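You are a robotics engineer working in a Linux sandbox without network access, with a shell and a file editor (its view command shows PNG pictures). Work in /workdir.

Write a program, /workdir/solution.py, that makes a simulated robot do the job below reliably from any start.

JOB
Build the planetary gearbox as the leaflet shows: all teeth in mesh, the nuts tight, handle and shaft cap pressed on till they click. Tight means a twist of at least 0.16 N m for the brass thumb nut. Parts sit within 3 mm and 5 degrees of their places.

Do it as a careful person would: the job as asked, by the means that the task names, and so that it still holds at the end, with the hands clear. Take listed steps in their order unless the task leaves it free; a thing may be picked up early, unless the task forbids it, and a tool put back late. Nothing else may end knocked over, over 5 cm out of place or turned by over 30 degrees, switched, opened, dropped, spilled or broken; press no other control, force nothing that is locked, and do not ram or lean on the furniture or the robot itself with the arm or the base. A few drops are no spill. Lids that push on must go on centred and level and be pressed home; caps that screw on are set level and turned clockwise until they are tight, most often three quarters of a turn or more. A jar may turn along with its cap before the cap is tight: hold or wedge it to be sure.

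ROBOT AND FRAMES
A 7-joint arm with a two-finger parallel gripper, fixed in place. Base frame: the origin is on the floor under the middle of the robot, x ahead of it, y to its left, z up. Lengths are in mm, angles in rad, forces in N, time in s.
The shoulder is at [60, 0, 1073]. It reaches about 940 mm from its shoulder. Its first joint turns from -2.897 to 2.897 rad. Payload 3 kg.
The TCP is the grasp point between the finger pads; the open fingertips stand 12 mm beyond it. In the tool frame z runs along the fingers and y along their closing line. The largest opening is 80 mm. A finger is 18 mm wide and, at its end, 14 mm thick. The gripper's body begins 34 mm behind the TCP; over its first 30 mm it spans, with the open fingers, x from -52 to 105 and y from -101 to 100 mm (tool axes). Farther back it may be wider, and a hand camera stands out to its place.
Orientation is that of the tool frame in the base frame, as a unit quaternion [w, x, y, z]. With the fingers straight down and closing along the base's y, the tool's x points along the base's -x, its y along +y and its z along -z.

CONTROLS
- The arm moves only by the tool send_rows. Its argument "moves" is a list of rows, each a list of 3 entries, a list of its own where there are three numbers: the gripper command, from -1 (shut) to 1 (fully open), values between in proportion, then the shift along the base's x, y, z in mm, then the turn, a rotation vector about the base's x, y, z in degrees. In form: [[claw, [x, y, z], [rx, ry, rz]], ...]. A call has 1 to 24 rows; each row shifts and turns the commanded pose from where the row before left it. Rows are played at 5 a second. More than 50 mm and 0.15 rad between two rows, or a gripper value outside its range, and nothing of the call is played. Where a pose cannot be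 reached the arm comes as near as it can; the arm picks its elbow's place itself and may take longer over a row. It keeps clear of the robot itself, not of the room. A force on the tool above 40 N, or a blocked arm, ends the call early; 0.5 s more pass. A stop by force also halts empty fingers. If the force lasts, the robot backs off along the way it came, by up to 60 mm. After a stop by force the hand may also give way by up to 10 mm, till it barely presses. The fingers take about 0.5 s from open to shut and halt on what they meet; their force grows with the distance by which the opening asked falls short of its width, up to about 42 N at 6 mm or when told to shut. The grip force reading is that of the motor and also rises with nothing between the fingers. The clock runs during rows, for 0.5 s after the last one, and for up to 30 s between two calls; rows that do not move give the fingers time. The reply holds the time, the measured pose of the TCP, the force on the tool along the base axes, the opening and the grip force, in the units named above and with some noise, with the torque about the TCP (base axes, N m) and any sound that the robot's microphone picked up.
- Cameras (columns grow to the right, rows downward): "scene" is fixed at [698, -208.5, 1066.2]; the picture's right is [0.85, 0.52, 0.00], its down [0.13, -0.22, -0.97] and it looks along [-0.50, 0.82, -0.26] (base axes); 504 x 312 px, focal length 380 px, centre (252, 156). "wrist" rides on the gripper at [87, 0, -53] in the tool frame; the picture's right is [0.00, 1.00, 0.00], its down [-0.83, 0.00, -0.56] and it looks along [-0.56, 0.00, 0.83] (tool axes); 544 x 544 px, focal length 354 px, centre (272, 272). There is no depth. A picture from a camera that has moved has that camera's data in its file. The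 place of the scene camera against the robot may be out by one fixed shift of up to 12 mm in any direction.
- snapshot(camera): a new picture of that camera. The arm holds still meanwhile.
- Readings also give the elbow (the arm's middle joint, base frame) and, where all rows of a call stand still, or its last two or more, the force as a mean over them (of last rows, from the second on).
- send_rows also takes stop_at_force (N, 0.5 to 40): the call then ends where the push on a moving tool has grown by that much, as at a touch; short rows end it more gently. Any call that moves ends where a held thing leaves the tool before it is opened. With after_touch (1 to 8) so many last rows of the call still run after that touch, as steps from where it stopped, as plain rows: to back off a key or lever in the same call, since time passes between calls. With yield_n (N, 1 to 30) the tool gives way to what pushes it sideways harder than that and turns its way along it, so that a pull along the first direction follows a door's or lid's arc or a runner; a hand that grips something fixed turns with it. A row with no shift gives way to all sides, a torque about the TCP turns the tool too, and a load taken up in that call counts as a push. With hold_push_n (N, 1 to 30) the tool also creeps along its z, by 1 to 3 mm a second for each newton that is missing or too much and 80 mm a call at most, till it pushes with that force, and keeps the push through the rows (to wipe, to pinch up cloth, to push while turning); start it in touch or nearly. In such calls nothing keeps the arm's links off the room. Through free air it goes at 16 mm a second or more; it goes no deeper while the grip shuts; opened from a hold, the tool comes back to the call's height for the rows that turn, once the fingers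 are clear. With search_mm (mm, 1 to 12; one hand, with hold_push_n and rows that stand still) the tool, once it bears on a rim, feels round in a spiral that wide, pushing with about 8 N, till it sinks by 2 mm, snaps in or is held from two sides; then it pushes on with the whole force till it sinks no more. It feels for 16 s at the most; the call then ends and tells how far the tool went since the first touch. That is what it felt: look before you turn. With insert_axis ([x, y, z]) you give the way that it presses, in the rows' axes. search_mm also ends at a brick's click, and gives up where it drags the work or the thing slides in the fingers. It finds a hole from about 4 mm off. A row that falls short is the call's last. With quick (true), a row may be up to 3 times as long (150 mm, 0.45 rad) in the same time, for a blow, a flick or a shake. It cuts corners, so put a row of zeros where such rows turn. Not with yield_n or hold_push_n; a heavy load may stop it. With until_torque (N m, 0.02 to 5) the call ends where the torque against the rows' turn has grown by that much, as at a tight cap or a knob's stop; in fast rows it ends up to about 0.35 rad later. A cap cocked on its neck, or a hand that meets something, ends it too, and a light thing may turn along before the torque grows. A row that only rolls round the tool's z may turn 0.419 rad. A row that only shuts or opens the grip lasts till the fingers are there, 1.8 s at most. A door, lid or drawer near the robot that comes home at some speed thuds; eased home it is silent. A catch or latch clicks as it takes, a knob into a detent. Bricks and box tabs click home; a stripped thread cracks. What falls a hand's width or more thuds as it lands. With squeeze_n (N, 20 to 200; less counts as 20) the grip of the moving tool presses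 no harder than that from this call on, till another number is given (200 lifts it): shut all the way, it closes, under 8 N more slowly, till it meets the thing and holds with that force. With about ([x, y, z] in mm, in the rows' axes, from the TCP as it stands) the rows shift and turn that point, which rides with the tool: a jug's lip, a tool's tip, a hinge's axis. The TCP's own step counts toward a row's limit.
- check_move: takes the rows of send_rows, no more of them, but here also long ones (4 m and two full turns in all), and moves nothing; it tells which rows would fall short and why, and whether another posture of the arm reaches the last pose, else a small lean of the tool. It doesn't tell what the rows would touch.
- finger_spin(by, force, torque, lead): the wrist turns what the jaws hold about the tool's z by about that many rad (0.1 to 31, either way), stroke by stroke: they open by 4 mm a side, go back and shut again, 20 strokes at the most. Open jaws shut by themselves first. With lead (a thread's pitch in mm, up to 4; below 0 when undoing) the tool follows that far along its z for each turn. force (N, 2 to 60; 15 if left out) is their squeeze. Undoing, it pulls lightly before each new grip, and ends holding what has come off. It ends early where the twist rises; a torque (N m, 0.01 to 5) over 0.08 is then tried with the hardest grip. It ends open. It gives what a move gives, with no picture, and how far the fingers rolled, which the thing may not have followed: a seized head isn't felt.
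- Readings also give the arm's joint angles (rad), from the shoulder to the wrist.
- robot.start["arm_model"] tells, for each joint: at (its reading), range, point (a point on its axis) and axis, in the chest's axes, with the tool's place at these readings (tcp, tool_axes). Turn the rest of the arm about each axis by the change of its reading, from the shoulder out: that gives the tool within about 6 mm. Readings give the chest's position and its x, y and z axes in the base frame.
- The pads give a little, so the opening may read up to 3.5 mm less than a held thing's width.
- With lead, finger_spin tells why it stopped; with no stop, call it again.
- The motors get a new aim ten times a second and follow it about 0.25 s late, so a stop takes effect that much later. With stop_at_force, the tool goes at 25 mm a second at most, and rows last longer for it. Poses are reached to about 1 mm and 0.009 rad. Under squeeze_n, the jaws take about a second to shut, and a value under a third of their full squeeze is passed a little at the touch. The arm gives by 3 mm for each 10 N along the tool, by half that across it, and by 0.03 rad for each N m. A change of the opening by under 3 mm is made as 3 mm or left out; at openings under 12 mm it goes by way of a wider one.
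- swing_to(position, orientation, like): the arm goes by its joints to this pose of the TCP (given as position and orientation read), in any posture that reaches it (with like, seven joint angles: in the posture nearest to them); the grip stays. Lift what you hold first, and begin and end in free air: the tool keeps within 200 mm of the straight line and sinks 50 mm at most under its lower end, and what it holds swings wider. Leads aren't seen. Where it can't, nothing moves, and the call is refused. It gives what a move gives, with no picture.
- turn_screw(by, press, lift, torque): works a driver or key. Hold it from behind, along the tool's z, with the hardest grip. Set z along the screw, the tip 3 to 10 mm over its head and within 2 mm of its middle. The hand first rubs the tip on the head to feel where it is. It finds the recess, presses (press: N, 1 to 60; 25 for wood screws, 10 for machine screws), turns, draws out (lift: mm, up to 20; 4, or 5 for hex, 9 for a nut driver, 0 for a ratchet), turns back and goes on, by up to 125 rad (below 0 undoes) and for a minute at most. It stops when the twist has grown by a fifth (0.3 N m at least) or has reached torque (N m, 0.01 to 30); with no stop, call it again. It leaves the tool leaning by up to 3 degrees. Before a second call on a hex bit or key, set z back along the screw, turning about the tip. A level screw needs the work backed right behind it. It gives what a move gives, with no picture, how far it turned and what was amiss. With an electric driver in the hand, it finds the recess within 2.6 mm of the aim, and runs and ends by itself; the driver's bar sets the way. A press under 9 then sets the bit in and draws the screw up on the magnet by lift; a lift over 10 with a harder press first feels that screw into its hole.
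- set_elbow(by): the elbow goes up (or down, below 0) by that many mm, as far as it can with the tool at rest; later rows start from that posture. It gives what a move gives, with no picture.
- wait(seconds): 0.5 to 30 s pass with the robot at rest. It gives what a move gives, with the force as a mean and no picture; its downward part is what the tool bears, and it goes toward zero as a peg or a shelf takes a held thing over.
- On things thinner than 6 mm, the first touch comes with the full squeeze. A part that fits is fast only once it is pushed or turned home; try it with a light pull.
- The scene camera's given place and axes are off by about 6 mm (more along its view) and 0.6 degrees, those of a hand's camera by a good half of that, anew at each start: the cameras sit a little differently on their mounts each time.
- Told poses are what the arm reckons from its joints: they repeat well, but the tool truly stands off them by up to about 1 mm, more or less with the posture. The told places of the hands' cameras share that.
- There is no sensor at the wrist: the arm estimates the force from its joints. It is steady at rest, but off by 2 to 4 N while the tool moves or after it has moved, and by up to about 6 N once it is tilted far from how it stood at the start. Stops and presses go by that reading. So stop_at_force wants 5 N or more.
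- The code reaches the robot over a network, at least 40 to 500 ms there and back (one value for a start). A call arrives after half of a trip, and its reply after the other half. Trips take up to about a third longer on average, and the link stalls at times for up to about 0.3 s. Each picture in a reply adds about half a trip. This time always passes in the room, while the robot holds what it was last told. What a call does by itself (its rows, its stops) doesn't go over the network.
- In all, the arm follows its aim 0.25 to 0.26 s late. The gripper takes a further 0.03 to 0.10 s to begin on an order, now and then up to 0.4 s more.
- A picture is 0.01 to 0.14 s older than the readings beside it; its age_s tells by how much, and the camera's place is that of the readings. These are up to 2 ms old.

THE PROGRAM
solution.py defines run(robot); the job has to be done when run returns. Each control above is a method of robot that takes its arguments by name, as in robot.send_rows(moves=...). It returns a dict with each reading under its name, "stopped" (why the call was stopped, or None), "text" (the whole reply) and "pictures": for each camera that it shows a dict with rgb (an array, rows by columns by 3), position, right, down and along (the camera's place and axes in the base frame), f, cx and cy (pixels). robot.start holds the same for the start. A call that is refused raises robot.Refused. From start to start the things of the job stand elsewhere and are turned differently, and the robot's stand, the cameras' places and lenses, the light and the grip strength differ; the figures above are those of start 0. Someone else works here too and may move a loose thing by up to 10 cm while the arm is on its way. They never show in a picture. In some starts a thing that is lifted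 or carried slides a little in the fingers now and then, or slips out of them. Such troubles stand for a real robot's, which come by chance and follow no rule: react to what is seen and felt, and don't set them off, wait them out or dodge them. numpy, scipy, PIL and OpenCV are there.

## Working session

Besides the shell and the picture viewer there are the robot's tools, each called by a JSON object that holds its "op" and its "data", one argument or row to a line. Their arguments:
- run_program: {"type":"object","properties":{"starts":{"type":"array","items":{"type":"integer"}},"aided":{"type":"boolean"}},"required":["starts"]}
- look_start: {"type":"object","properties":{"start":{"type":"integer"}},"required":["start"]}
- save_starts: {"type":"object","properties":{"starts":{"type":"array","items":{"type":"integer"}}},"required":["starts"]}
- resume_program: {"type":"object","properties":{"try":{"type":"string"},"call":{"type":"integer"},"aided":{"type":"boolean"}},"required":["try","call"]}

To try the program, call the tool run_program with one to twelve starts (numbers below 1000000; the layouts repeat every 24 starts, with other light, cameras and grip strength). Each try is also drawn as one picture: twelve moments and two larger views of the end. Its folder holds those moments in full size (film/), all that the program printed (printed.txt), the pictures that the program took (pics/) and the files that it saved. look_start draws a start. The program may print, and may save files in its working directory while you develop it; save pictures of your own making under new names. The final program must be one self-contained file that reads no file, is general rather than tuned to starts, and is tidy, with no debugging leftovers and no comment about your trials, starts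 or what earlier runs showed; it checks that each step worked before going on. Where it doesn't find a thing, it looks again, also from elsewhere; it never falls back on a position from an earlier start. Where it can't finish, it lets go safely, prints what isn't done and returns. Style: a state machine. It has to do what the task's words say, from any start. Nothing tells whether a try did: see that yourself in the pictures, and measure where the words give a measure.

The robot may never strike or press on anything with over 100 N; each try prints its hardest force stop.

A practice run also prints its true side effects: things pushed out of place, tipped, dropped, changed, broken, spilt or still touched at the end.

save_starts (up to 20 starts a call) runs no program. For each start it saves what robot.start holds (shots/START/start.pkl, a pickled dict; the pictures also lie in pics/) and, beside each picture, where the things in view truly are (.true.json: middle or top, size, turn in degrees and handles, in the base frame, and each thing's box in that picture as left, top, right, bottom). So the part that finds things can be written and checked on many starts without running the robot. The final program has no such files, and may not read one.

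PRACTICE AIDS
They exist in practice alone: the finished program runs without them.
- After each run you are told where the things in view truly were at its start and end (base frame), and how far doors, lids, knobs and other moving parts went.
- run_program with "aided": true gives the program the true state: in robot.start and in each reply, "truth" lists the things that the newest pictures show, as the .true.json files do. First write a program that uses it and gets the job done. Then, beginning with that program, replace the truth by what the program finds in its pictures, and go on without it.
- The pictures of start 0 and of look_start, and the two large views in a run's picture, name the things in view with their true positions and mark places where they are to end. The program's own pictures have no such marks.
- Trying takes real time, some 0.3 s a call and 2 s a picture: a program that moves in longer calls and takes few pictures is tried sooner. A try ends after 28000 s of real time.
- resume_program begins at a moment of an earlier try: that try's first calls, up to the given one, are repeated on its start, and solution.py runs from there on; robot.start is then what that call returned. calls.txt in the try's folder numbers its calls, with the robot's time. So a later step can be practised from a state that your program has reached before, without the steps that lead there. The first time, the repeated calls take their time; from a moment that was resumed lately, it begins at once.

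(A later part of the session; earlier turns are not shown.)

{"op": "run_program", "data": {
  "starts": [72,73,75,77,78,80,82,83,98,103]
}}

```text
start 72: the program ran to its end; ended at 1116 s after 663 calls; force stops 0; side effects: none; picture: runs/029_start72/film.png
truly, at the start (base frame, mm): gearbox foot middle [340.0, 583.0, 783.0], turned -47.0 degrees; thrust collar middle [166.0, 706.0, 752.0], turned 135.0 degrees; planet carrier middle [249.0, 755.0, 760.0], turned -18.0 degrees; ring gear middle [111.0, 844.0, 755.0], turned -43.0 degrees; planet gear middle [-84.0, 781.0, 756.0], turned -99.0 degrees; planet bearing middle [36.0, 747.0, 755.0], turned -43.0 degrees; planet gear middle [23.0, 661.0, 760.0], turned 8.0 degrees; planet bearing middle [76.0, 709.0, 755.0], turned -43.0 degrees; planet gear middle [74.0, 593.0, 760.0], turned 55.0 degrees; sun gear middle [497.0, 483.0, 773.0], turned -101.0 degrees; gearbox bridge middle [581.0, 397.0, 758.0], turned -45.0 degrees; spacer sleeve middle [374.0, 324.0, 755.0], turned -79.0 degrees; spacer sleeve middle [382.0, 375.0, 755.0], turned 143.0 degrees; spacer sleeve middle [473.0, 374.0, 755.0], turned -48.0 degrees; gearbox crank middle [509.0, 287.0, 760.0], turned -45.0 degrees; brass thumb nut middle [328.0, 392.0, 754.0], turned 154.0 degrees
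truly, at the end (base frame, mm): gearbox foot middle [341.0, 583.0, 783.0], turned -47.0 degrees; planet carrier middle [336.0, 577.0, 772.0], turned -41.0 degrees; ring gear middle [344.0, 573.0, 773.0], turned -167.0 degrees; planet gear middle [377.0, 576.0, 778.0], turned -108.0 degrees; planet gear middle [318.0, 555.0, 778.0], turned 13.0 degrees; planet gear middle [330.0, 616.0, 778.0], turned 42.0 degrees; sun gear middle [341.0, 583.0, 790.0], turned -79.0 degrees; gearbox bridge middle [355.0, 595.0, 798.0], turned -47.0 degrees; spacer sleeve middle [396.0, 633.0, 787.0], turned -65.0 degrees; spacer sleeve middle [271.0, 605.0, 787.0], turned 164.0 degrees; spacer sleeve middle [357.0, 510.0, 787.0], turned -39.0 degrees; gearbox crank middle [341.0, 582.0, 816.0], turned 40.0 degrees; brass thumb nut middle [271.0, 605.0, 808.0], turned -126.0 degrees; brass thumb nut middle [357.0, 511.0, 808.0], turned -130.0 degrees; brass thumb nut middle [396.0, 633.0, 808.0], turned -170.0 degrees; crank handle middle [372.0, 608.0, 826.0], turned 24.0 degrees
All parts of the gearbox are fitted.

start 73: the program ran to its end; ended at 1206 s after 673 calls; force stops 0; side effects: none; picture: runs/029_start73/film.png
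truly, at the start (base frame, mm): gearbox foot middle [412.0, 503.0, 783.0], turned 132.0 degrees; thrust collar middle [234.0, 615.0, 752.0], turned -61.0 degrees; planet carrier middle [300.0, 723.0, 766.0], turned 140.0 degrees; ring gear middle [183.0, 781.0, 755.0], turned -40.0 degrees; planet bearing middle [72.0, 716.0, 755.0], turned -40.0 degrees; planet gear middle [14.0, 666.0, 760.0], turned -46.0 degrees; planet bearing middle [114.0, 680.0, 755.0], turned -40.0 degrees; planet gear middle [91.0, 615.0, 760.0], turned -40.0 degrees; planet bearing middle [156.0, 645.0, 755.0], turned -40.0 degrees; planet gear middle [170.0, 508.0, 760.0], turned 8.0 degrees; sun gear middle [596.0, 467.0, 773.0], turned -92.0 degrees; gearbox bridge middle [661.0, 333.0, 758.0], turned -45.0 degrees; spacer sleeve middle [515.0, 433.0, 755.0], turned -32.0 degrees; spacer sleeve middle [444.0, 341.0, 755.0], turned -45.0 degrees; spacer sleeve middle [476.0, 296.0, 755.0], turned -17.0 degrees; gearbox crank middle [589.0, 224.0, 760.0], turned -45.0 degrees
truly, at the end (base frame, mm): gearbox foot middle [412.0, 503.0, 783.0], turned 132.0 degrees; ring gear middle [421.0, 500.0, 773.0], turned -108.0 degrees; planet gear middle [436.0, 530.0, 778.0], turned -79.0 degrees; planet gear middle [423.0, 469.0, 778.0], turned -48.0 degrees; planet gear middle [377.0, 510.0, 778.0], turned -49.0 degrees; sun gear middle [411.0, 503.0, 790.0], turned -78.0 degrees; gearbox bridge middle [661.0, 333.0, 758.0], turned -45.0 degrees; spacer sleeve middle [525.0, 497.0, 747.0], turned 70.0 degrees; spacer sleeve middle [357.0, 454.0, 787.0], turned -62.0 degrees; gearbox crank middle [589.0, 224.0, 760.0], turned -45.0 degrees; brass thumb nut middle [398.0, 288.0, 754.0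], turned -172.0 degrees; brass thumb nut middle [460.0, 261.0, 754.0], turned -45.0 degrees; brass thumb nut middle [509.0, 270.0, 754.0], turned 96.0 degrees; crank handle middle [503.0, 370.0, 757.0], turned 163.0 degrees; shaft cap middle [523.0, 322.0, 754.0], turned 55.0 degrees; gear bridge board middle [574.0, 310.0, 749.0], turned -45.0 degrees
Stopped: sleeve: it cannot be found
Not fitted: sleeve, bridge, nut, nut, nut, crank, cap, handle.

start 75: the program ran to its end; ended at 1507 s after 850 calls; force stops 0; side effects: none; picture: runs/029_start75/film.png
truly, at the start (base frame, mm): gearbox foot middle [491.0, 598.0, 783.0], turned 53.0 degrees; thrust collar middle [248.0, 583.0, 752.0], turned 166.0 degrees; planet carrier middle [368.0, 705.0, 760.0], turned 122.0 degrees; ring gear middle [256.0, 844.0, 755.0], turned 145.0 degrees; planet bearing middle [158.0, 780.0, 755.0], turned -45.0 degrees; planet gear middle [91.0, 747.0, 760.0], turned -19.0 degrees; planet bearing middle [197.0, 741.0, 755.0], turned -45.0 degrees; planet gear middle [168.0, 677.0, 760.0], turned -45.0 degrees; planet bearing middle [235.0, 702.0, 755.0], turned -45.0 degrees; planet gear middle [221.0, 624.0, 760.0], turned -45.0 degrees; sun gear middle [675.0, 543.0, 773.0], turned 140.0 degrees; gearbox bridge middle [731.0, 402.0, 758.0], turned -41.0 degrees; spacer sleeve middle [552.0, 335.0, 755.0], turned -135.0 degrees; spacer sleeve middle [591.0, 459.0, 755.0], turned 74.0 degrees; spacer sleeve middle [497.0, 394.0, 755.0], turned 125.0 degrees; gearbox crank middle [668.0, 287.0, 760.0], turned -41.0 degrees
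truly, at the end (base frame, mm): gearbox foot middle [490.0, 598.0, 783.0], turned 53.0 degrees; planet carrier middle [496.0, 594.0, 772.0], turned 58.0 degrees; ring gear middle [489.0, 588.0, 773.0], turned 173.0 degrees; planet gear middle [458.0, 580.0, 778.0], turned -63.0 degrees; planet gear middle [491.0, 634.0, 778.0], turned -62.0 degrees; planet gear middle [521.0, 579.0, 778.0], turned -125.0 degrees; sun gear middle [490.0, 598.0, 790.0], turned -163.0 degrees; gearbox bridge middle [475.0, 609.0, 798.0], turned 52.0 degrees; spacer sleeve middle [431.0, 643.0, 787.0], turned -113.0 degrees; spacer sleeve middle [481.0, 524.0, 787.0], turned 78.0 degrees; spacer sleeve middle [558.0, 627.0, 787.0], turned -73.0 degrees; gearbox crank middle [490.0, 598.0, 816.0], turned -101.0 degrees; brass thumb nut middle [559.0, 626.0, 808.0], turned -68.0 degrees; brass thumb nut middle [431.0, 642.0, 808.0], turned -40.0 degrees; brass thumb nut middle [481.0, 524.0, 808.0], turned 85.0 degrees; crank handle middle [482.0, 559.0, 826.0], turned -6.0 degrees
All parts of the gearbox are fitted.

start 77: the program ran to its end; ended at 856 s after 376 calls; force stops 0; side effects: none; picture: runs/029_start77/film.png
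truly, at the start (base frame, mm): gearbox foot middle [399.0, 561.0, 783.0], turned 144.0 degrees; thrust collar middle [210.0, 695.0, 752.0], turned -39.0 degrees; planet carrier middle [280.0, 732.0, 766.0], turned 135.0 degrees; ring gear middle [168.0, 800.0, 755.0], turned -45.0 degrees; planet bearing middle [52.0, 745.0, 755.0], turned -45.0 degrees; planet gear middle [-23.0, 759.0, 752.0], turned 148.0 degrees; planet bearing middle [91.0, 706.0, 755.0], turned -45.0 degrees; planet gear middle [62.0, 642.0, 760.0], turned -45.0 degrees; planet bearing middle [130.0, 667.0, 755.0], turned -45.0 degrees; planet gear middle [96.0, 581.0, 760.0], turned 87.0 degrees; sun gear middle [576.0, 486.0, 773.0], turned 151.0 degrees; gearbox bridge middle [616.0, 362.0, 758.0], turned -45.0 degrees; spacer sleeve middle [436.0, 416.0, 755.0], turned 137.0 degrees; spacer sleeve middle [474.0, 208.0, 755.0], turned -87.0 degrees; spacer sleeve middle [512.0, 400.0, 755.0], turned 77.0 degrees; gearbox crank middle [545.0, 252.0, 760.0], turned -45.0 degrees
truly, at the end (base frame, mm): gearbox foot middle [399.0, 561.0, 783.0], turned 144.0 degrees; planet carrier middle [403.0, 567.0, 772.0], turned 150.0 degrees; ring gear middle [136.0, 745.0, 755.0], turned -41.0 degrees; planet bearing middle [363.0, 560.0, 769.0], turned -92.0 degrees; planet gear middle [-23.0, 759.0, 752.0], turned 148.0 degrees; planet bearing middle [65.0, 646.0, 755.0], turned -42.0 degrees; planet gear middle [41.0, 580.0, 760.0], turned -41.0 degrees; planet bearing middle [417.0, 529.0, 769.0], turned -52.0 degrees; planet gear middle [79.0, 522.0, 760.0], turned 91.0 degrees; sun gear middle [576.0, 486.0, 773.0], turned 151.0 degrees; gearbox bridge middle [616.0, 362.0, 758.0],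 turned -45.0 degrees; spacer sleeve middle [436.0, 416.0, 755.0], turned 137.0 degrees; spacer sleeve middle [474.0, 208.0, 755.0], turned -87.0 degrees; spacer sleeve middle [512.0, 400.0, 755.0], turned 77.0 degrees; gearbox crank middle [545.0, 252.0, 760.0], turned -45.0 degrees; brass thumb nut middle [475.0, 265.0, 754.0], turned -52.0 degrees
Stopped: the hand cannot get at the bearing
Not fitted: bearing, ring, planet, planet, planet, sun, sleeve, sleeve, sleeve, bridge, nut, nut, nut, crank, cap, handle.

start 78: the program ran to its end; ended at 1596 s after 895 calls; force stops 0; side effects: none; picture: runs/029_start78/film.png
truly, at the start (base frame, mm): gearbox foot middle [366.0, 479.0, 783.0], turned -45.0 degrees; thrust collar middle [195.0, 537.0, 752.0], turned -116.0 degrees; planet carrier middle [243.0, 617.0, 760.0], turned 161.0 degrees; ring gear middle [142.0, 763.0, 755.0], turned 37.0 degrees; planet bearing middle [52.0, 674.0, 755.0], turned -45.0 degrees; planet gear middle [-11.0, 715.0, 752.0], turned 173.0 degrees; planet bearing middle [91.0, 635.0, 755.0], turned -45.0 degrees; planet gear middle [2.0, 585.0, 760.0], turned 119.0 degrees; planet bearing middle [130.0, 596.0, 755.0], turned -45.0 degrees; planet gear middle [102.0, 498.0, 760.0], turned 141.0 degrees; sun gear middle [526.0, 385.0, 773.0], turned 24.0 degrees; gearbox bridge middle [616.0, 291.0, 758.0], turned -45.0 degrees; spacer sleeve middle [420.0, 273.0, 755.0], turned -29.0 degrees; spacer sleeve middle [447.0, 355.0, 755.0], turned 116.0 degrees; spacer sleeve middle [434.0, 312.0, 755.0], turned 120.0 degrees; gearbox crank middle [545.0, 181.0, 760.0], turned -45.0 degrees
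truly, at the end (base frame, mm): gearbox foot middle [367.0, 478.0, 783.0], turned -48.0 degrees; ring gear middle [374.0, 484.0, 773.0], turned -48.0 degrees; planet gear middle [341.0, 454.0, 778.0], turned 87.0 degrees; gearbox bridge middle [381.0, 490.0, 798.0], turned -48.0 degrees; gearbox crank middle [367.0, 478.0, 816.0], turned 12.0 degrees; brass thumb nut middle [296.0, 500.0, 808.0], turned 67.0 degrees; crank handle middle [490.0, 143.0, 760.0], turned -45.0 degrees; gear bridge board middle [529.0, 267.0, 749.0], turned -45.0 degrees
Stopped: cap: it cannot be found
Not fitted: cap, handle.

start 80: the program ran to its end; ended at 1392 s after 733 calls; force stops 0; side effects: none; picture: runs/029_start80/film.png
truly, at the start (base frame, mm): gearbox foot middle [381.0, 433.0, 783.0], turned 120.0 degrees; thrust collar middle [241.0, 516.0, 752.0], turned -78.0 degrees; planet carrier middle [283.0, 579.0, 760.0], turned -48.0 degrees; ring gear middle [203.0, 694.0, 755.0], turned -45.0 degrees; planet bearing middle [87.0, 638.0, 755.0], turned -45.0 degrees; planet gear middle [32.0, 679.0, 752.0], turned -146.0 degrees; planet bearing middle [126.0, 600.0, 755.0], turned -45.0 degrees; planet gear middle [74.0, 511.0, 760.0], turned -75.0 degrees; planet bearing middle [165.0, 561.0, 755.0], turned -45.0 degrees; planet gear middle [183.0, 494.0, 760.0], turned 70.0 degrees; sun gear middle [578.0, 366.0, 773.0], turned -45.0 degrees; gearbox bridge middle [652.0, 255.0, 758.0], turned -45.0 degrees; spacer sleeve middle [466.0, 218.0, 755.0], turned 163.0 degrees; spacer sleeve middle [458.0, 299.0, 755.0], turned -54.0 degrees; spacer sleeve middle [561.0, 411.0, 755.0], turned -13.0 degrees; gearbox crank middle [586.0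, 112.0, 760.0], turned -39.0 degrees
truly, at the end (base frame, mm): gearbox foot middle [382.0, 432.0, 783.0], turned 120.0 degrees; planet carrier middle [381.0, 425.0, 772.0], turned -6.0 degrees; ring gear middle [390.0, 427.0, 773.0], turned -120.0 degrees; planet gear middle [415.0, 447.0, 778.0], turned 178.0 degrees; planet gear middle [353.0, 454.0, 778.0], turned -152.0 degrees; planet gear middle [378.0, 396.0, 778.0], turned 61.0 degrees; sun gear middle [381.0, 432.0, 790.0], turned -29.0 degrees; gearbox bridge middle [382.0, 451.0, 798.0], turned 0.0 degrees; spacer sleeve middle [446.0, 395.0, 787.0], turned -58.0 degrees; spacer sleeve middle [318.0, 395.0, 787.0], turned 14.0 degrees; gearbox crank middle [381.0, 433.0, 816.0], turned -32.0 degrees; brass thumb nut middle [446.0, 395.0, 808.0], turned -18.0 degrees; brass thumb nut middle [382.0, 506.0, 808.0], turned 132.0 degrees; brass thumb nut middle [318.0, 395.0, 808.0], turned -74.0 degrees; crank handle middle [415.0, 411.0, 826.0], turned 39.0 degrees; shaft cap middle [382.0, 432.0, 824.0], turned -74.0 degrees
All parts of the gearbox are fitted.

start 82: the program ran to its end; ended at 1375 s after 712 calls; force stops 0; side effects: none; picture: runs/029_start82/film.png
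truly, at the start (base frame, mm): gearbox foot middle [343.0, 598.0, 783.0], turned -48.0 degrees; thrust collar middle [104.0, 597.0, 752.0], turned -81.0 degrees; planet carrier middle [269.0, 780.0, 760.0], turned -116.0 degrees; ring gear middle [141.0, 850.0, 755.0], turned -47.0 degrees; planet bearing middle [23.0, 798.0, 755.0], turned -47.0 degrees; planet gear middle [-61.0, 791.0, 757.0], turned 166.0 degrees; planet bearing middle [61.0, 758.0, 755.0], turned -47.0 degrees; planet gear middle [75.0, 644.0, 760.0], turned 125.0 degrees; planet bearing middle [99.0, 718.0, 755.0], turned -47.0 degrees; planet gear middle [170.0, 718.0, 760.0], turned -72.0 degrees; sun gear middle [439.0, 493.0, 773.0], turned 61.0 degrees; gearbox bridge middle [581.0, 397.0, 758.0], turned -45.0 degrees; spacer sleeve middle [384.0, 419.0, 755.0], turned -45.0 degrees; spacer sleeve middle [352.0, 403.0, 755.0], turned -51.0 degrees; spacer sleeve middle [485.0, 213.0, 755.0], turned -3.0 degrees; gearbox crank middle [459.0, 315.0, 760.0], turned 147.0 degrees
truly, at the end (base frame, mm): gearbox foot middle [344.0, 597.0, 783.0], turned -49.0 degrees; planet carrier middle [344.0, 605.0, 772.0], turned -174.0 degrees; ring gear middle [345.0, 588.0, 773.0], turned -169.0 degrees; planet gear middle [377.0, 583.0, 778.0], turned 158.0 degrees; planet gear middle [341.0, 633.0, 778.0], turned 98.0 degrees; planet gear middle [315.0, 577.0, 778.0], turned -83.0 degrees; sun gear middle [344.0, 597.0, 790.0], turned 47.0 degrees; gearbox bridge middle [358.0, 609.0, 798.0], turned -49.0 degrees; spacer sleeve middle [359.0, 524.0, 787.0], turned -77.0 degrees; spacer sleeve middle [274.0, 621.0, 787.0], turned -41.0 degrees; spacer sleeve middle [400.0, 646.0, 787.0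], turned 23.0 degrees; gearbox crank middle [345.0, 597.0, 816.0], turned 165.0 degrees; brass thumb nut middle [399.0, 646.0, 808.0], turned 115.0 degrees; brass thumb nut middle [274.0, 621.0, 808.0], turned 33.0 degrees; brass thumb nut middle [359.0, 525.0, 808.0], turned -107.0 degrees; crank handle middle [306.0, 608.0, 826.0], turned 60.0 degrees
All parts of the gearbox are fitted.

start 83: the program ran to its end; ended at 1386 s after 837 calls; force stops 0; side effects: none; picture: runs/029_start83/film.png
truly, at the start (base frame, mm): gearbox foot middle [402.0, 586.0, 783.0], turned -57.0 degrees; thrust collar middle [207.0, 665.0, 752.0], turned -137.0 degrees; planet carrier middle [292.0, 719.0, 760.0], turned 150.0 degrees; ring gear middle [211.0, 842.0, 755.0], turned -46.0 degrees; planet bearing middle [93.0, 788.0, 755.0], turned -46.0 degrees; planet gear middle [10.0, 774.0, 758.0], turned -159.0 degrees; planet bearing middle [132.0, 749.0, 755.0], turned -46.0 degrees; planet gear middle [122.0, 671.0, 760.0], turned 19.0 degrees; planet bearing middle [170.0, 709.0, 755.0], turned -46.0 degrees; planet gear middle [173.0, 602.0, 760.0], turned 43.0 degrees; sun gear middle [563.0, 522.0, 773.0], turned 135.0 degrees; gearbox bridge middle [652.0, 397.0, 758.0], turned -45.0 degrees; spacer sleeve middle [520.0, 406.0, 755.0], turned 26.0 degrees; spacer sleeve middle [518.0, 470.0, 755.0], turned -30.0 degrees; spacer sleeve middle [486.0, 440.0, 755.0], turned 156.0 degrees; gearbox crank middle [559.0, 316.0, 760.0], turned -35.0 degrees
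truly, at the end (base frame, mm): gearbox foot middle [402.0, 586.0, 783.0], turned -58.0 degrees; ring gear middle [410.0, 591.0, 773.0], turned -58.0 degrees; planet gear middle [432.0, 566.0, 778.0], turned 180.0 degrees; planet gear middle [370.0, 570.0, 778.0], turned -2.0 degrees; sun gear middle [402.0, 586.0, 790.0], turned 158.0 degrees; gearbox bridge middle [418.0, 596.0, 798.0], turned -57.0 degrees; spacer sleeve middle [465.0, 625.0, 787.0], turned 53.0 degrees; spacer sleeve middle [405.0, 512.0, 787.0], turned 115.0 degrees; gearbox crank middle [402.0, 586.0, 816.0], turned 35.0 degrees; brass thumb nut middle [465.0, 625.0, 808.0], turned 34.0 degrees; brass thumb nut middle [337.0, 620.0, 808.0], turned 44.0 degrees; brass thumb nut middle [405.0, 512.0, 808.0], turned 63.0 degrees; crank handle middle [435.0, 609.0, 827.0], turned -5.0 degrees; shaft cap middle [402.0, 586.0, 824.0], turned 15.0 degrees; gear bridge board middle [564.0, 373.0, 749.0], turned -45.0 degrees
Stopped: no handle was found
Not fitted: handle.

start 98: the program ran to its end; ended at 1327 s after 720 calls; force stops 0; side effects: none; picture: runs/029_start98/film.png
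truly, at the start (base frame, mm): gearbox foot middle [656.0, 245.0, 783.0], turned -97.0 degrees; thrust collar middle [607.0, 454.0, 752.0], turned -3.0 degrees; planet carrier middle [725.0, 431.0, 760.0], turned 1.0 degrees; ring gear middle [679.0, 561.0, 755.0], turned -91.0 degrees; planet bearing middle [558.0, 607.0, 755.0], turned -91.0 degrees; planet gear middle [493.0, 604.0, 760.0], turned -91.0 degrees; planet bearing middle [557.0, 552.0, 755.0], turned -91.0 degrees; planet gear middle [491.0, 529.0, 760.0], turned -91.0 degrees; planet bearing middle [555.0, 497.0, 755.0], turned -91.0 degrees; planet gear middle [486.0, 437.0, 760.0], turned -37.0 degrees; sun gear middle [709.0, 51.0, 773.0], turned 83.0 degrees; gearbox bridge middle [708.0, -78.0, 758.0], turned -90.0 degrees; spacer sleeve middle [544.0, -148.0, 755.0], turned 116.0 degrees; spacer sleeve middle [600.0, -147.0, 755.0], turned 27.0 degrees; spacer sleeve middle [642.0, 72.0, 755.0], turned 43.0 degrees; gearbox crank middle [575.0, -73.0, 760.0], turned -66.0 degrees
truly, at the end (base frame, mm): gearbox foot middle [656.0, 246.0, 783.0], turned -97.0 degrees; planet carrier middle [658.0, 239.0, 772.0], turned 17.0 degrees; ring gear middle [650.0, 238.0, 773.0], turned 144.0 degrees; planet gear middle [621.0, 254.0, 778.0], turned -130.0 degrees; planet gear middle [666.0, 212.0, 778.0], turned 170.0 degrees; planet gear middle [680.0, 272.0, 778.0], turned -38.0 degrees; sun gear middle [656.0, 246.0, 790.0], turned 119.0 degrees; gearbox bridge middle [674.0, 244.0, 798.0], turned -96.0 degrees; spacer sleeve middle [626.0, 313.0, 787.0], turned 152.0 degrees; spacer sleeve middle [729.0, 237.0, 787.0], turned 89.0 degrees; gearbox crank middle [655.0, 246.0, 816.0],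 turned -2.0 degrees; brass thumb nut middle [730.0, 237.0, 808.0], turned -61.0 degrees; brass thumb nut middle [627.0, 314.0, 808.0], turned 101.0 degrees; brass thumb nut middle [612.0, 186.0, 808.0], turned 93.0 degrees; crank handle middle [695.0, 245.0, 826.0], turned -5.0 degrees; shaft cap middle [656.0, 246.0, 824.0], turned -31.0 degrees
All parts of the gearbox are fitted.

start 103: the program ran to its end; ended at 1641 s after 995 calls; force stops 0; side effects: none; picture: runs/029_start103/film.png
truly, at the start (base frame, mm): gearbox foot middle [418.0, 595.0, 783.0], turned -39.0 degrees; thrust collar middle [225.0, 663.0, 752.0], turned -176.0 degrees; planet carrier middle [281.0, 753.0, 760.0], turned -69.0 degrees; ring gear middle [162.0, 842.0, 755.0], turned -37.0 degrees; planet gear middle [-8.0, 771.0, 757.0], turned 72.0 degrees; planet bearing middle [98.0, 738.0, 755.0], turned -37.0 degrees; planet gear middle [79.0, 671.0, 760.0], turned -37.0 degrees; planet bearing middle [142.0, 705.0, 755.0], turned -37.0 degrees; planet gear middle [139.0, 626.0, 760.0], turned -37.0 degrees; sun gear middle [576.0, 547.0, 773.0], turned -177.0 degrees; gearbox bridge middle [652.0, 397.0, 758.0], turned -45.0 degrees; spacer sleeve middle [411.0, 357.0, 755.0], turned -53.0 degrees; spacer sleeve middle [488.0, 464.0, 755.0], turned 118.0 degrees; spacer sleeve middle [520.0, 354.0, 755.0], turned -45.0 degrees; gearbox crank middle [596.0, 307.0, 760.0], turned 140.0 degrees; brass thumb nut middle [495.0, 410.0, 754.0], turned -139.0 degrees
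truly, at the end (base frame, mm): gearbox foot middle [420.0, 595.0, 783.0], turned -39.0 degrees; planet carrier middle [415.0, 589.0, 772.0], turned -33.0 degrees; ring gear middle [426.0, 602.0, 773.0], turned -39.0 degrees; planet gear middle [456.0, 593.0, 778.0], turned -6.0 degrees; planet gear middle [403.0, 627.0, 778.0], turned -36.0 degrees; planet gear middle [400.0, 565.0, 778.0], turned -67.0 degrees; sun gear middle [420.0, 595.0, 790.0], turned -133.0 degrees; gearbox bridge middle [432.0, 609.0, 798.0], turned -40.0 degrees; spacer sleeve middle [466.0, 651.0, 787.0], turned -42.0 degrees; spacer sleeve middle [446.0, 525.0, 787.0], turned 90.0 degrees; spacer sleeve middle [347.0, 606.0, 787.0], turned 1.0 degrees; gearbox crank middle [420.0, 595.0, 816.0], turned -71.0 degrees; brass thumb nut middle [347.0, 607.0, 808.0], turned -59.0 degrees; brass thumb nut middle [467.0, 652.0, 808.0], turned -3.0 degrees; brass thumb nut middle [446.0, 525.0, 808.0], turned -50.0 degrees; crank handle middle [432.0, 557.0, 826.0], turned -179.0 degrees
All parts of the gearbox are fitted.
```

```bash
cd /workdir; for s in 72 73 75 77 78 80 82 83 98 103; do echo "== $s"; grep -n "TEST\|DROPPED\|SLIPPED\|set_elbow" runs/029_start$s/log.txt | cut -c1-110 | awk '{printf "%s; ", $0} END{print ""}' | sed "s/set_elbow {'by': 200}[^;]*/ELB/g" | cut -c1-1200; done
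```

```text
== 72
1:TESTPIN carrier; 2:TESTPIN crank; 168:TESTUNWIND True; 1595:ELB; 1596:ELB; 
== 73
1:TESTPIN carrier; 589:DROPPED; 657:TESTSHOVE planet [170.56 508.66 759.51] 0; 1042:TESTSHOVE sleeve [515.16 433.97 754.74] 0; 1060:TESTUNWIND False; 1102:TESTSHOVE sleeve [512.76 467.32 745.84] 0; 1245:TESTUNWIND False; 1297:ELB; 1324:ELB; 1342:ELB; 1516:TESTUNWIND False; 1703:ELB; 
== 75
1:TESTPIN carrier; 340:TESTSHOVE bearing [194.53 741.48 755.21] 0; 876:TESTSHOVE planet [166.49 677.83 760.7 ] 0; 1368:TESTUNWIND True; 1879:TESTSHOVE cap [584.64 299.85 753.27] 0; 2117:TESTUNWIND False; 
== 77
162:TESTSHOVE carrier [276.19 726.87 766.32] 0; 250:TESTSHOVE bearing [ 49.23 732.7  755.07] 0; 690:ELB; 827:TESTUNWIND False; 871:TESTUNWIND False; 
== 78
1:TESTPIN carrier; 2:TESTPIN crank; 169:TESTSHOVE carrier [241.21 609.21 759.4 ] 0; 1515:TESTUNWIND False; 1662:ELB; 1663:ELB; 1670:ELB; 1671:ELB; 1706:ELB; 1829:TESTUNWIND False; 1882:ELB; 1883:ELB; 1890:ELB; 1891:ELB; 1926:ELB; 2097:ELB; 2098:ELB; 2105:ELB; 2106:ELB; 
== 80
1:TESTPIN crank; 158:TESTSHOVE carrier [288.37 584.36 759.66] 0; 246:TESTSHOVE bearing [125.65 600.   754.74] 0; 365:ELB; 417:ELB; 492:TESTUNWIND False; 808:TESTSHOVE planet [ 31.65 678.51 751.98] 0; 823:TESTUNWIND False; 1358:ELB; 1506:TESTUNWIND True; 
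== 82
1:TESTPIN carrier; 2:TESTPIN crank; 231:SLIPPED; 280:TESTUNWIND True; 629:DROPPED; 696:TESTSHOVE planet [169.56 718.26 760.64] 0; 1611:TESTUNWIND True; 1706:ELB; 1744:ELB; 
== 83
1:TESTPIN carrier; 10:ELB; 103:TESTUNWIND False; 174:DROPPED; 265:DROPPED; 268:TESTUNWIND False; 490:DROPPED; 1168:TESTUNWIND True; 1460:TESTUNWIND True; 1562:TESTSHOVE crank [559.3  316.57 759.34] 0; 2108:ELB; 
== 98
1:TESTPIN carrier; 2:TESTPIN crank; 805:TESTSHOVE planet [485.67 437.4  759.96] 0; 955:TESTSHOVE sleeve [ 543.33 -147.19  754.32] 0; 1322:TESTSHOVE nut [537.2   74.8  753.96] 0; 1758:TESTUNWIND False; 1773:ELB; 
== 103
1:TESTPIN carrier; 204:TESTSHOVE bearing [143.19 704.79 755.34] 0; 254:TESTUNWIND False; 650:TESTSHOVE ring [157.41 834.27 755.37] 0; 675:TESTSHOVE ring [169.06 805.93 755.72] 0; 928:TESTSHOVE planet [ -6.98 770.36 758.06] 16; 2304:ELB; 2311:TESTSHOVE handle [520.94 296.31 757.66] 86; 2356:TESTSHOVE handle [510.68 312.35 757.73] 92; 2395:ELB; 
```

```bash
cd /workdir; python dev/lg.py 029_start73 | tail -60 | cut -c1-220
```

```text
   0 t0 None: surve
  34 t42 collar: appro searc <it cannot be found>
  42 t75 collar: appro take carry align lower relea retre check
  60 t104 carrier: appro take carry align lower relea retre check
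  80 t135 bearing: appro take carry align align start back_ <it does not go onto it> carry align align start press retre check
 135 t228 bearing: steer <the carrier does not s>
 145 t241 bearing: appro take carry align align start press retre check
 182 t300 bearing: appro take carry align align start press retre check
 220 t359 ring: appro take carry !DROP searc <it cannot be found>
 235 t383 ring: appro take carry align lower relea retre check
 252 t414 planet: shove searc <it cannot be found>
 262 t435 planet: appro take carry align align lower relea retre check
 283 t465 planet: appro take carry align align lower relea retre check
 303 t494 planet: appro take carry align align lower relea retre check
 326 t526 sun: appro take carry align lower relea retre check
 345 t551 sleeve: appro take carry align lower relea retre check
 364 t580 sleeve: appro take carry align lower relea retre check
 385 t610 sleeve: shove searc <it cannot be found>
 397 t634 sleeve: make_ searc <it cannot be found>
 403 t655 sleeve: shove searc <it cannot be found>
 413 t684 sleeve: make_ shove searc <it cannot be found>
 419 t718 sleeve: make_ shove searc <it cannot be found>
 455 t779 sleeve: appro searc <it cannot be found>
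 466 t807 sleeve: appro <it keeps moving>
 468 t827 sleeve: appro searc <it cannot be found> (reach)
 477 t844 sleeve: appro searc <it cannot be found> (reach) (reach)
 518 t916 sleeve: make_ shove searc <it cannot be found> (reach) searc <it cannot be found>
 615 t1069 sleeve: appro searc <it cannot be found>
 624 t1093 sleeve: appro searc <it cannot be found>
 632 t1106 sleeve: appro searc <it cannot be found> (reach)
 672 t1176 sleeve: make_ shove searc <it cannot be found> withd repor
```

```bash
cd /workdir; python dev/lg.py 029_start73 385 480 | cut -c1-190 | grep -v "^BOX" | head -130
```

```text
===== choose sleeve 609.9 call 385
PLAN sleeve 13 ((4.7), array([627.35, 43.57, 763.87, 29.07, 3.76, -7.04]))
TESTSHOVE sleeve [515.16 433.97 754.74] 0
===== shove sleeve 609.9 call 385
===== search sleeve 624.4 call 389
SETBACK it cannot be found
VIEW 94
VIEW 95
TESTUNWIND False
swing_to {'position': [433.57, 361.82, 1020.0], 'like': [(0.76), 0.2, 0, 2, 0, 0.8, 0], 'orientation': [0.0, -0.37, 0.92, 0.0]} t632.3 p[434.0, 361.6, 1020.3] F[-0.8, -0.5, -2.0] T[0.05, -0.
VIEW 96
 seen sleeve [670.65 449.76 747.56] 0.14 (array([678.66, 437.72, 754.45]), 90, np.True_)
 seen sleeve [670.65 385.76 795.56] 0.23 (array([669.7 , 385.54, 785.88]), 36, np.False_)
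 seen sleeve [558.65 545.76 819.56] 0.35 (array([568.35, 553.76, 820.93]), 15, np.False_)
 seen sleeve [638.65 481.76 747.56] 0.11 (array([641.13, 481.57, 732.45]), 0, np.False_)
 seen sleeve [476.65 519.76 759.56] 0.49 (array([477.81, 510.52, 756.06]), 22, np.True_)
 seen sleeve [580.65 535.76 819.56] 0.27 (array([579.11, 533.1 , 813.09]), 0, np.False_)
 seen sleeve [670.65 393.76 783.56] 0.12 (array([659.66, 398.66, 780.92]), 0, np.False_)
DETECT sleeve [(array([477.81, 510.52, 756.06]), 22)]
===== choose sleeve 634.1 call 397
PLAN sleeve 13 None
PLAN sleeve 7 None
===== make_way sleeve 634.1 call 397
===== search sleeve 634.1 call 397
SETBACK it cannot be found
VIEW 97
VIEW 98
VIEW 99
 seen sleeve [625.67 496.05 747.56] 0.0 False
 seen sleeve [371.67 556.05 819.56] 0.13 (array([378.35, 557.19, 844.48]), 90, np.False_)
 seen sleeve [543.67 590.05 783.56] 0.34 (array([545.1 , 584.73, 776.52]), 53, np.False_)
 seen sleeve [325.67 534.05 759.56] 0.17 (array([330.86, 550.17, 757.65]), 90, np.True_)
 seen sleeve [509.67 466.05 759.56] 0.40 (array([512.75, 467.31, 738.84]), 0, np.True_)
 seen sleeve [325.67 550.05 747.56] 0.0 False
 seen sleeve [625.67 480.05 759.56] 0.27 (array([633.68, 471.86, 751.98]), 55, np.True_)
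DETECT sleeve [(array([512.75, 467.31, 738.84]), 0)]
===== choose sleeve 654.7 call 403
PLAN sleeve 13 ((14.1), array([650.75, 45.77, 754.97, -85.42, 7.95, 0.73]))
TESTSHOVE sleeve [512.76 467.32 745.84] 0
===== shove sleeve 654.7 call 403
===== search sleeve 676.2 call 407
SETBACK it cannot be found
VIEW 100
VIEW 101
VIEW 102
 seen sleeve [681.9 437.42 747.56] 0.21 (array([683.28, 436.88, 750.57]), 90, np.True_)
 seen sleeve [681.9 427.42 759.56] 0.32 (array([684.15, 427.69, 745.46]), 56, np.True_)
 seen sleeve [381.9 531.42 807.56] 0.28 (array([386.53, 539.43, 796.63]), 0, np.True_)
 seen sleeve [445.9 561.42 759.56] 0.82 (array([442.86, 553.94, 759.8 ]), 72, np.True_)
DETECT sleeve [(array([442.86, 553.94, 759.8 ]), 72)]
===== choose sleeve 683.9 call 413
PLAN sleeve 13 None
PLAN sleeve 7 None
===== make_way sleeve 683.9 call 413
===== shove sleeve 683.9 call 413
===== search sleeve 683.9 call 413
SETBACK it cannot be found
VIEW 103
VIEW 104
VIEW 105
 seen sleeve [340.61 601.42 807.56] 0.0 False
 seen sleeve [342.61 593.42 819.56] 0.10 (array([341.04, 584.83, 829.67]), 0, np.False_)
 seen sleeve [340.61 609.42 795.56] 0.09 (array([332.85, 609.88, 782.32]), 65, np.False_)
 seen sleeve [340.61 617.42 783.56] 0.10 (array([333.68, 622.78, 777.63]), 90, np.False_)
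 seen sleeve [498.61 467.42 819.56] 0.09 (array([496.3 , 469.06, 829.51]), 0, np.True_)
 seen sleeve [532.61 625.42 759.56] 0.54 (array([533.56, 629.89, 748.68]), 40, np.True_)
 seen sleeve [526.61 583.42 807.56] 0.30 (array([529.62, 588.64, 807.42]), 76, np.False_)
DETECT sleeve [(array([533.56, 629.89, 748.68]), 40)]
===== choose sleeve 718.5 call 419
PLAN sleeve 13 None
PLAN sleeve 7 None
===== make_way sleeve 718.5 call 419
===== shove sleeve 718.5 call 419
===== search sleeve 718.5 call 419
SETBACK it cannot be found
VIEW 106
VIEW 107
VIEW 108
 seen sleeve [387.26 568.4 807.56] 0.16 (array([386.58, 574.01, 800.52]), 52, np.True_)
 seen sleeve [613.26 516.4 819.56] 0.31 (array([617.76, 514.17, 832.84]), 31, np.False_)
 seen sleeve [609.26 526.4 783.56] 0.28 (array([623.43, 520.73, 768.25]), 0, np.True_)
 seen sleeve [599.26 530.4 795.56] 0.31 (array([599.65, 530.37, 804.84]), 90, np.False_)
 seen sleeve [431.26 662.4 819.56] 0.0 False
 seen sleeve [591.26 534.4 807.56] 0.31 (array([601.51, 538.23, 802.34]), 90, np.False_)
 seen sleeve [459.26 716.4 795.56] 0.33 (array([454.73, 725.12, 775.79]), 0, np.False_)
DETECT sleeve []
VIEW 109
VIEW 110
VIEW 111
 seen sleeve [405.26 658.4 819.56] 0.0 False
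 seen sleeve [357.26 708.4 807.56] 0.08 (array([360.83, 714. , 798.04]), 0, np.False_)
 seen sleeve [405.26 680.4 807.56] 0.17 (array([397.91, 676.1 , 800.11]), 51, np.False_)
 seen sleeve [359.26 694.4 819.56] 0.18 (array([372.56, 694.5 , 811.3 ]), 38, np.False_)
 seen sleeve [637.26 440.4 795.56] 0.36 (array([626.95, 434.62, 802.97]), 58, np.False_)
 seen sleeve [355.26 720.4 795.56] 0.09 (array([360.16, 718.14, 793.82]), 0, np.False_)
 seen sleeve [403.26 696.4 795.56] 0.09 (array([397.25, 684.38, 793.27]), 48, np.False_)
DETECT sleeve []
VIEW 112
VIEW 113
VIEW 114
VIEW 115
VIEW 116
VIEW 117
VIEW 118
VIEW 119
VIEW 120
VIEW 121
VIEW 122
VIEW 123
 seen sleeve [460.3 257.45 779.56] 0.20 (array([457.49, 253.04, 785.89]), 0, np.False_)
 seen sleeve [642.3 479.45 747.56] 0.24 (array([658.18, 462.25, 751.84]), 90, np.True_)
 seen sleeve [672.3 447.45 747.56] 0.19 (array([676.96, 445.62, 749.29]), 90, np.True_)
 seen sleeve [-147.7 683.45 779.56] 0.47 (array([-156.45, 669. , 770.98]), 53, np.True_)
 seen sleeve [684.3 435.45 747.56] 0.20 (array([690.97, 429.28, 751.4 ]), 90, np.True_)
 seen sleeve [340.3 775.45 747.56] 0.13 (array([336.26, 779.4 , 747.57]), 0, np.True_)
 seen sleeve [698.3 421.45 747.56] 0.24 (array([704.82, 409.82, 743.24]), 52, np.True_)
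DETECT sleeve [(array([-156.45, 669. , 770.98]), 53)]
===== choose sleeve 779.1 call 455
PLAN sleeve 13 ((22.5), array([710.68, 108.32, 780.89, 32.34, -13.37, 21.12]))
===== approach sleeve 779.1 call 455
TESTUNWIND False
swing_to {'position': [527.20, 228.50, 1020.0], 'like': [(0.45), 0.2, 0, 2, 0, 0.8, 0], 'orientation': [0.0, -0.22, 0.97, 0.0]} t791.5 p[527.2, 228.3, 1020.2] F[-0.1, -0.8, -1.7] T[0.16, 0.1
VIEW 124
RESIGHT [-4.44 -2.22 -0.91 0.4 1.33 -0.98] 0.10 [-0.06]
===== search sleeve 799.7 call 460
SETBACK it cannot be found
VIEW 125
VIEW 126
VIEW 127
 seen sleeve [-270.77 584.54 759.56] 0.32 (array([-281.19, 591.14, 743.26]), 47, np.True_)
```

```bash
cd /workdir; python dev/lg.py 029_start77 | tail -22 | cut -c1-200; python dev/lg.py 029_start78 | tail -22 | cut -c1-200; python dev/lg.py 029_start83 | tail -12 | cut -c1-200
```

```text
   0 t0 None: surve
  34 t51 collar: appro take carry align lower relea retre check
  63 t113 carrier: shove searc <it cannot be found>
  74 t142 carrier: appro take carry align lower relea retre check
  91 t177 bearing: appro <it keeps moving>
  93 t187 bearing: shove searc <it cannot be found>
 104 t218 bearing: appro searc <it cannot be found>
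 112 t237 bearing: appro take carry align align start press retre check
 153 t318 bearing: appro searc <it cannot be found>
 161 t341 bearing: appro take carry align align start press retre check
 201 t421 bearing: make_ searc <it cannot be found>
 207 t440 bearing: make_ shove searc <it cannot be found>
 213 t466 bearing: make_ shove searc <it cannot be found>
 249 t545 bearing: appro searc <it cannot be found> (reach) searc <it cannot be found>
 353 t758 bearing: make_ shove searc <it cannot be found>
 361 t792 bearing: make_ shove searc <it cannot be found>
 367 t829 bearing: steer <the carrier does not s>
 375 t845 bearing: make_ withd repor
 304 t550 sun: appro take carry align lower relea retre check
 323 t586 sleeve: appro take carry align lower relea retre check
 344 t624 sleeve: appro take carry align lower relea retre check
 365 t658 sleeve: appro take carry align lower relea retre check
 383 t687 bridge: appro take carry align lower relea retre check
 403 t716 nut: appro take carry align align lower spin tight retre check
 452 t826 nut: appro take carry align align lower spin tight retre check
 503 t936 nut: appro take carry align align lower spin tight retre check
 549 t1060 crank: sight
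 553 t1068 crank: appro take carry align lower relea retre check
 573 t1099 cap: tell_ searc <it cannot be found>
 583 t1117 cap: tell_ searc <it cannot be found>
 591 t1130 cap: tell_ searc <it cannot be found>
 599 t1143 cap: tell_ searc <it cannot be found> (reach) (reach) (reach) (reach) (reach) (reach) (reach) (reach) (reach) (reach) searc <it cannot be found> (reach)
 681 t1269 cap: tell_ searc <it cannot be found>
 689 t1283 cap: tell_ searc <it cannot be found>
 697 t1296 cap: tell_ searc <it cannot be found>
 705 t1309 cap: tell_ searc <it cannot be found> (reach) (reach) (reach) (reach) (reach) (reach) (reach) (reach) (reach) (reach) searc <it cannot be found> (reach)
 789 t1440 cap: tell_ searc <it cannot be found>
 797 t1454 cap: tell_ searc <it cannot be found>
 805 t1467 cap: tell_ searc <it cannot be found>
 813 t1480 cap: tell_ searc <it cannot be found> (reach) (reach) (reach) (reach) (reach) (reach) (reach) (reach) (reach) (reach) searc <it cannot be found> withd repor
 547 t900 nut: appro take carry align align lower spin tight retre check
 596 t998 crank: sight
 600 t1006 crank: shove searc <it cannot be found>
 610 t1027 crank: appro take carry align lower relea retre check
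 630 t1052 cap: tell_
 632 t1056 cap: appro take carry align align start press retre check
 663 t1100 handle: steer <the crank does not sta>
 672 t1109 handle: tell_
 674 t1113 handle: appro take carry align align start press searc <it cannot be found>
 711 t1172 handle: tell_ <it keeps moving>
 713 t1184 handle: tell_
 715 t1193 handle: appro searc <it cannot be found> searc <it cannot be found> (reach) withd repor
```

```bash
cd /workdir; python dev/lg.py 029_start78 573 600 | cut -c1-190 | head -50; grep -n "DETECT cap\|seen cap" runs/029_start78/log.txt | head -8 | cut -c1-200
```

```text
===== choose cap 1099.4 call 573
PLAN cap 13 ((0.2), array([509.15, 30.02, 762.51, 7.45, -0.06, 0.2 ]))
===== tell_ends cap 1099.4 call 573
VIEW 115
RESIGHT [-0.44 -0.21 0.65 0.08 -0.12 0. ] 0.27 [0.75]
===== search cap 1103.8 call 575
SETBACK it cannot be found
VIEW 116
VIEW 117
TESTUNWIND False
swing_to {'position': [510.12, 260.27, 1020.0], 'like': [(0.52), 0.2, 0, 2, 0, 0.8, 0], 'orientation': [0.0, -0.25, 0.96, 0.0]} t1114.5 p[510.1, 259.9, 1019.7] F[0.9, -0.1, 0.3] T[-0.15, 0.0
VIEW 118
 seen cap [498.71 254.83 759.56] 0.70 (array([500.24, 254.59, 748.41]), 0, np.True_)
DETECT cap [(array([500.24, 254.59, 748.41]), 0)]
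===== choose cap 1116.6 call 583
PLAN cap 13 ((0.2), array([508.68, 30.02, 763.41, 4.44, 0.09, 0.34]))
===== tell_ends cap 1116.6 call 583
VIEW 119
RESIGHT [-0.04 0.28 -0.08 0.07 -0.34 0. ] 0.30 [0.78]
===== search cap 1120.2 call 585
SETBACK it cannot be found
VIEW 120
VIEW 121
VIEW 122
 seen cap [500.27 254.6 759.56] 0.55 (array([500.46, 254.79, 747.9 ]), 0, np.True_)
 seen cap [472.27 236.6 795.56] 0.0 False
DETECT cap [(array([500.46, 254.79, 747.9 ]), 0)]
===== choose cap 1129.7 call 591
PLAN cap 13 ((0.2), array([508.97, 30.03, 762.9 , 6.44, 0.08, 0.34]))
===== tell_ends cap 1129.7 call 591
VIEW 123
RESIGHT [-0.39 -0.14 0.69 0.11 -0.32 -0. ] 0.25 [0.78]
===== search cap 1133.4 call 593
SETBACK it cannot be found
VIEW 124
VIEW 125
VIEW 126
 seen cap [500.5 254.8 759.56] 0.43 (array([500.27, 254.53, 748.37]), 0, np.True_)
 seen cap [470.5 236.8 795.56] 0.0 False
 seen cap [460.5 234.8 807.56] 0.0 False
DETECT cap [(array([500.27, 254.53, 748.37]), 0)]
===== choose cap 1142.8 call 599
PLAN cap 13 ((0.3), array([508.67, 30.01, 763.37, 7.17, 0.1 , 0.32]))
===== tell_ends cap 1142.8 call 599
VIEW 127
RESIGHT [-0.3 -0.03 0.6 0.08 -0.3 -0. ] 0.20 [0.76]
73:  seen cap [500.45 254.78 754.94] 0.8275274828695736 (array([500.69, 254.81, 747.51]), 0, np.True_)
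74:DETECT cap [(array([500.69, 254.81, 747.51]), 0)]
1522:  seen cap [498.71 254.83 759.56] 0.7015408653198013 (array([500.24, 254.59, 748.41]), 0, np.True_)
1523:DETECT cap [(array([500.24, 254.59, 748.41]), 0)]
1542:  seen cap [500.27 254.6  759.56] 0.556712919823131 (array([500.46, 254.79, 747.9 ]), 0, np.True_)
1543:  seen cap [472.27 236.6  795.56] 0.0 False
1544:DETECT cap [(array([500.46, 254.79, 747.9 ]), 0)]
1563:  seen cap [500.5  254.8  759.56] 0.4373722789737713 (array([500.27, 254.53, 748.37]), 0, np.True_)
```

```bash
cd /workdir; python dev/lg.py 029_start83 674 730 | cut -c1-210 | head -90
```

```text
===== choose handle 1113.3 call 674
PLAN handle 13 ((0.3), array([527.68, 28.26, 769.3 , -5.14, 0. , 0.03]))
===== approach handle 1113.3 call 674
VIEW 143
RESIGHT [ 0.59 -1.44 1.31 -0.07 -0.11 0. ] 0.78 [0.58]
VIEW 144
DOWN [ 0.33 -0.29 0.06 -0.27 -0.17 0. ] 0.58 [525.09 249.58 748.37]
===== take handle 1123.8 call 681
===== carry handle 1126.2 call 683
===== align handle 1130.6 call 684
VIEW 145
BOX [-0.24 0.05 0.69 -0.05 0. 0.03 -0. 0. 0. -0.59 0.34 0.14 -0.46 0.12 -0. ] [0.77 0. 0.5 0.17 0. 0.3 0.69 0.75 0.72 0.67 0.75 0.6 ] angle 52.3 tip [0. 0. 0.]
HELD [-0.1 -0.07 0.03 0.07 0.3 0. ] 0.62
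OFFSET [ -0.59 -0.14 16.65 -0.39 0.5 -79.78] drop 0.0
===== align handle 1134.2 call 686
VIEW 146
BOX [-0.08 -0.05 0.64 -0.02 0.02 -0.02 0. 0. 0. 0.49 -0.06 0.1 -0.11 0.34 -0.38] [0.76 0. 0.47 0.3 0. 0.37 0.66 0.68 0.6 0.42 0.68 0.56] angle 52.3 tip [0. 0. 0.]
HELD [-0.04 -0.14 0.38 0.42 3.54 0. ] 0.60
OFFSET [ 0.78 0.71 16.23 -3.9 1.49 -0.11] drop 0.0
AIMED [-0.42 -0.09 14.93 -0.25 0.06 0.31]
===== start handle 1138.1 call 691
{'hold_push_n': 9, } t1141.0 p[435.4, 607.5, 834.5] F[1.4, 0.5, 6.6] gap16.5 q7 -0.02 
{'hold_push_n': 4, } t1143.2 p[435.3, 607.2, 834.6] F[1.9, 1.2, 3.6] gap16.5 q7 -0.02 
VIEW 147
BOX [ 0.07 -0.35 0.61 0.02 0.03 0.13 0. 0. 0. 1.79 -0.11 -0.55 0.45 -0.05 2.97] [0.72 0. 0.45 0.23 0. 0. 0.65 0. 0. 0.6 0.64 0.53] angle 52.3 tip [0. 0. 0.]
HELD [ 0.03 -0.39 0.48 0.51 5.11 -0. ] 0.37
SLID 0.7 [ 1.16 -0.22 0.06 0.47 6.16 0.02] 0.40
SLID 8.4 [-0.43 0.16 0.87 -0.47 5.7 -0.02] 0.42
STARTED [1.25 0.77 2.35]
===== press handle 1146.9 call 697
VIEW 148
BOX [ 0.46 0.45 0.78 0.01 -0.02 -0.17 0. 0. 0. 0.39 -0.04 0.07 -0.1 -0.67 -1.15] [0.87 0. 0.41 0.12 0.2 0. 0.64 0.65 0.68 0.44 0.66 0.59] angle 52.3 tip [0. 0. 0.]
ON SEAT [ 0.5 -0.23 2.98 1.44 -0.42 -0. ] 0.19
===== search handle 1147.8 call 699
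SETBACK it cannot be found
VIEW 149
VIEW 150
VIEW 151
BOX [-0.35 -0.09 1.06 -0.01 -0. 0.24 -0. 0. 0. -0.26 -0.51 0.17 0.48 0.07 -0.58] [0.68 0. 0.51 0.45 0. 0.11 0.57 0.52 0.72 0.6 0.62 0.51] angle 52.3 tip [0. 0. 0.]
 seen handle [353.75 593.01 795.63] 0.26 (array([356.08, 588.43, 784.73]), 0, np.True_)
 seen handle [387.75 541.01 795.63] 0.21 (array([387.61, 528.12, 795.62]), 90, np.True_)
 seen handle [405.75 511.01 759.63] 0.38 (array([403.04, 510.87, 745.72]), 0, np.False_)
 seen handle [541.75 641.01 819.63] 0.39 (array([552.56, 645.98, 799.53]), 29, np.False_)
 seen handle [441.75 709.01 819.63] 0.30 (array([441.41, 708.17, 818.57]), 66, np.False_)
 seen handle [361.75 547.01 819.63] 0.27 (array([365.58, 543.95, 800.59]), 9, np.True_)
 seen handle [413.75 615.01 807.63] 0.0 False
DETECT handle []
VIEW 152
VIEW 153
VIEW 154
BOX [ 0. -0.01 1.05 -0.01 -0. -0. -0. 0. 0. -0.01 -0.19 0.03 0.19 -0.05 -0.01] [0.68 0. 0.49 0.45 0. 0.07 0.58 0.51 0.72 0.6 0.62 0.51] angle 52.3 tip [0. 0. 0.]
 seen handle [625.75 393.01 759.63] 0.60 (array([641.65, 389.75, 752.2 ]), 64, np.True_)
DETECT handle [(array([641.65, 389.75, 752.2 ]), 64)]
===== choose handle 1172.1 call 711
PLAN handle 13 ((25.9), array([686.11, 34.55, 761.9 , 147.5 , -23.64, -37.11]))
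===== tell_ends handle 1172.1 call 711
VIEW 155
RESIGHT [ 4.13 -4.41 0.11 -1.41 -2.07 -1.82] 0.31 [0.42]
SETBACK it keeps moving
===== choose handle 1184.5 call 713
PLAN handle 13 ((10.5), array([684.29, 34.45, 775.09, -31.32, -27.87, -13.46]))
===== tell_ends handle 1184.5 call 713
VIEW 156
RESIGHT [ 2.9 1.85 -1.84 -4.18 -1.44 -2.46] 0.46 [0.57]
===== choose handle 1193.0 call 715
PLAN handle 13 ((11.6), array([688.92, 34.53, 774.11, -48.08, -25.8 , -7.83]))
===== approach handle 1193.0 call 715
VIEW 157
RESIGHT [ 1.39 -4.61 0.18 -0.1 -0.23 0.03] 0.21 [0.45]
===== search handle 1203.8 call 717
SETBACK it cannot be found
VIEW 158
VIEW 159
VIEW 160
 seen handle [633.48 383.28 759.63] 0.34 (array([638.73, 384.76, 737.15]), 0, np.False_)
 seen handle [611.48 385.28 795.63] 0.20 (array([614.96, 384.69, 770.66]), 0, np.False_)
 seen handle [627.48 237.28 747.63] 0.0 False
 seen handle [597.48 357.28 807.63] 0.19 (array([605.41, 364.3 , 787.11]), 28, np.False_)
 seen handle [643.48 253.28 747.63] 0.0 False
 seen handle [597.48 237.28 771.63] 0.10 (array([596.45, 230.72, 769.65]), 52, np.True_)
 seen handle [613.48 237.28 759.63] 0.0 False
DETECT handle []
VIEW 161
VIEW 162
VIEW 163
BOX [ 0.2 0.67 0.47 0.01 0. -0.09 -0. 0. 0. -0.15 0.16 -0.04 -0.56 0.6 -0.3 ] [0.66 0. 0.75 0.75 0. 0. 0.85 0.82 0.74 0. 0.7 0.69] angle 52.3 tip [0. 0. 0.]
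 seen handle [641.48 383.28 747.63] 0.47 (array([639.22, 384.58, 736.07]), 0, np.False_)
 seen handle [443.48 517.28 783.63] 0.30 (array([433.64, 527.21, 770.5 ]), 0, np.True_)
 seen handle [453.48 507.28 795.63] 0.31 (array([444.04, 515.47, 805.86]), 180, np.True_)
 seen handle [441.48 553.28 759.63] 0.63 (array([442.83, 565.85, 761.53]), 65, np.False_)
```

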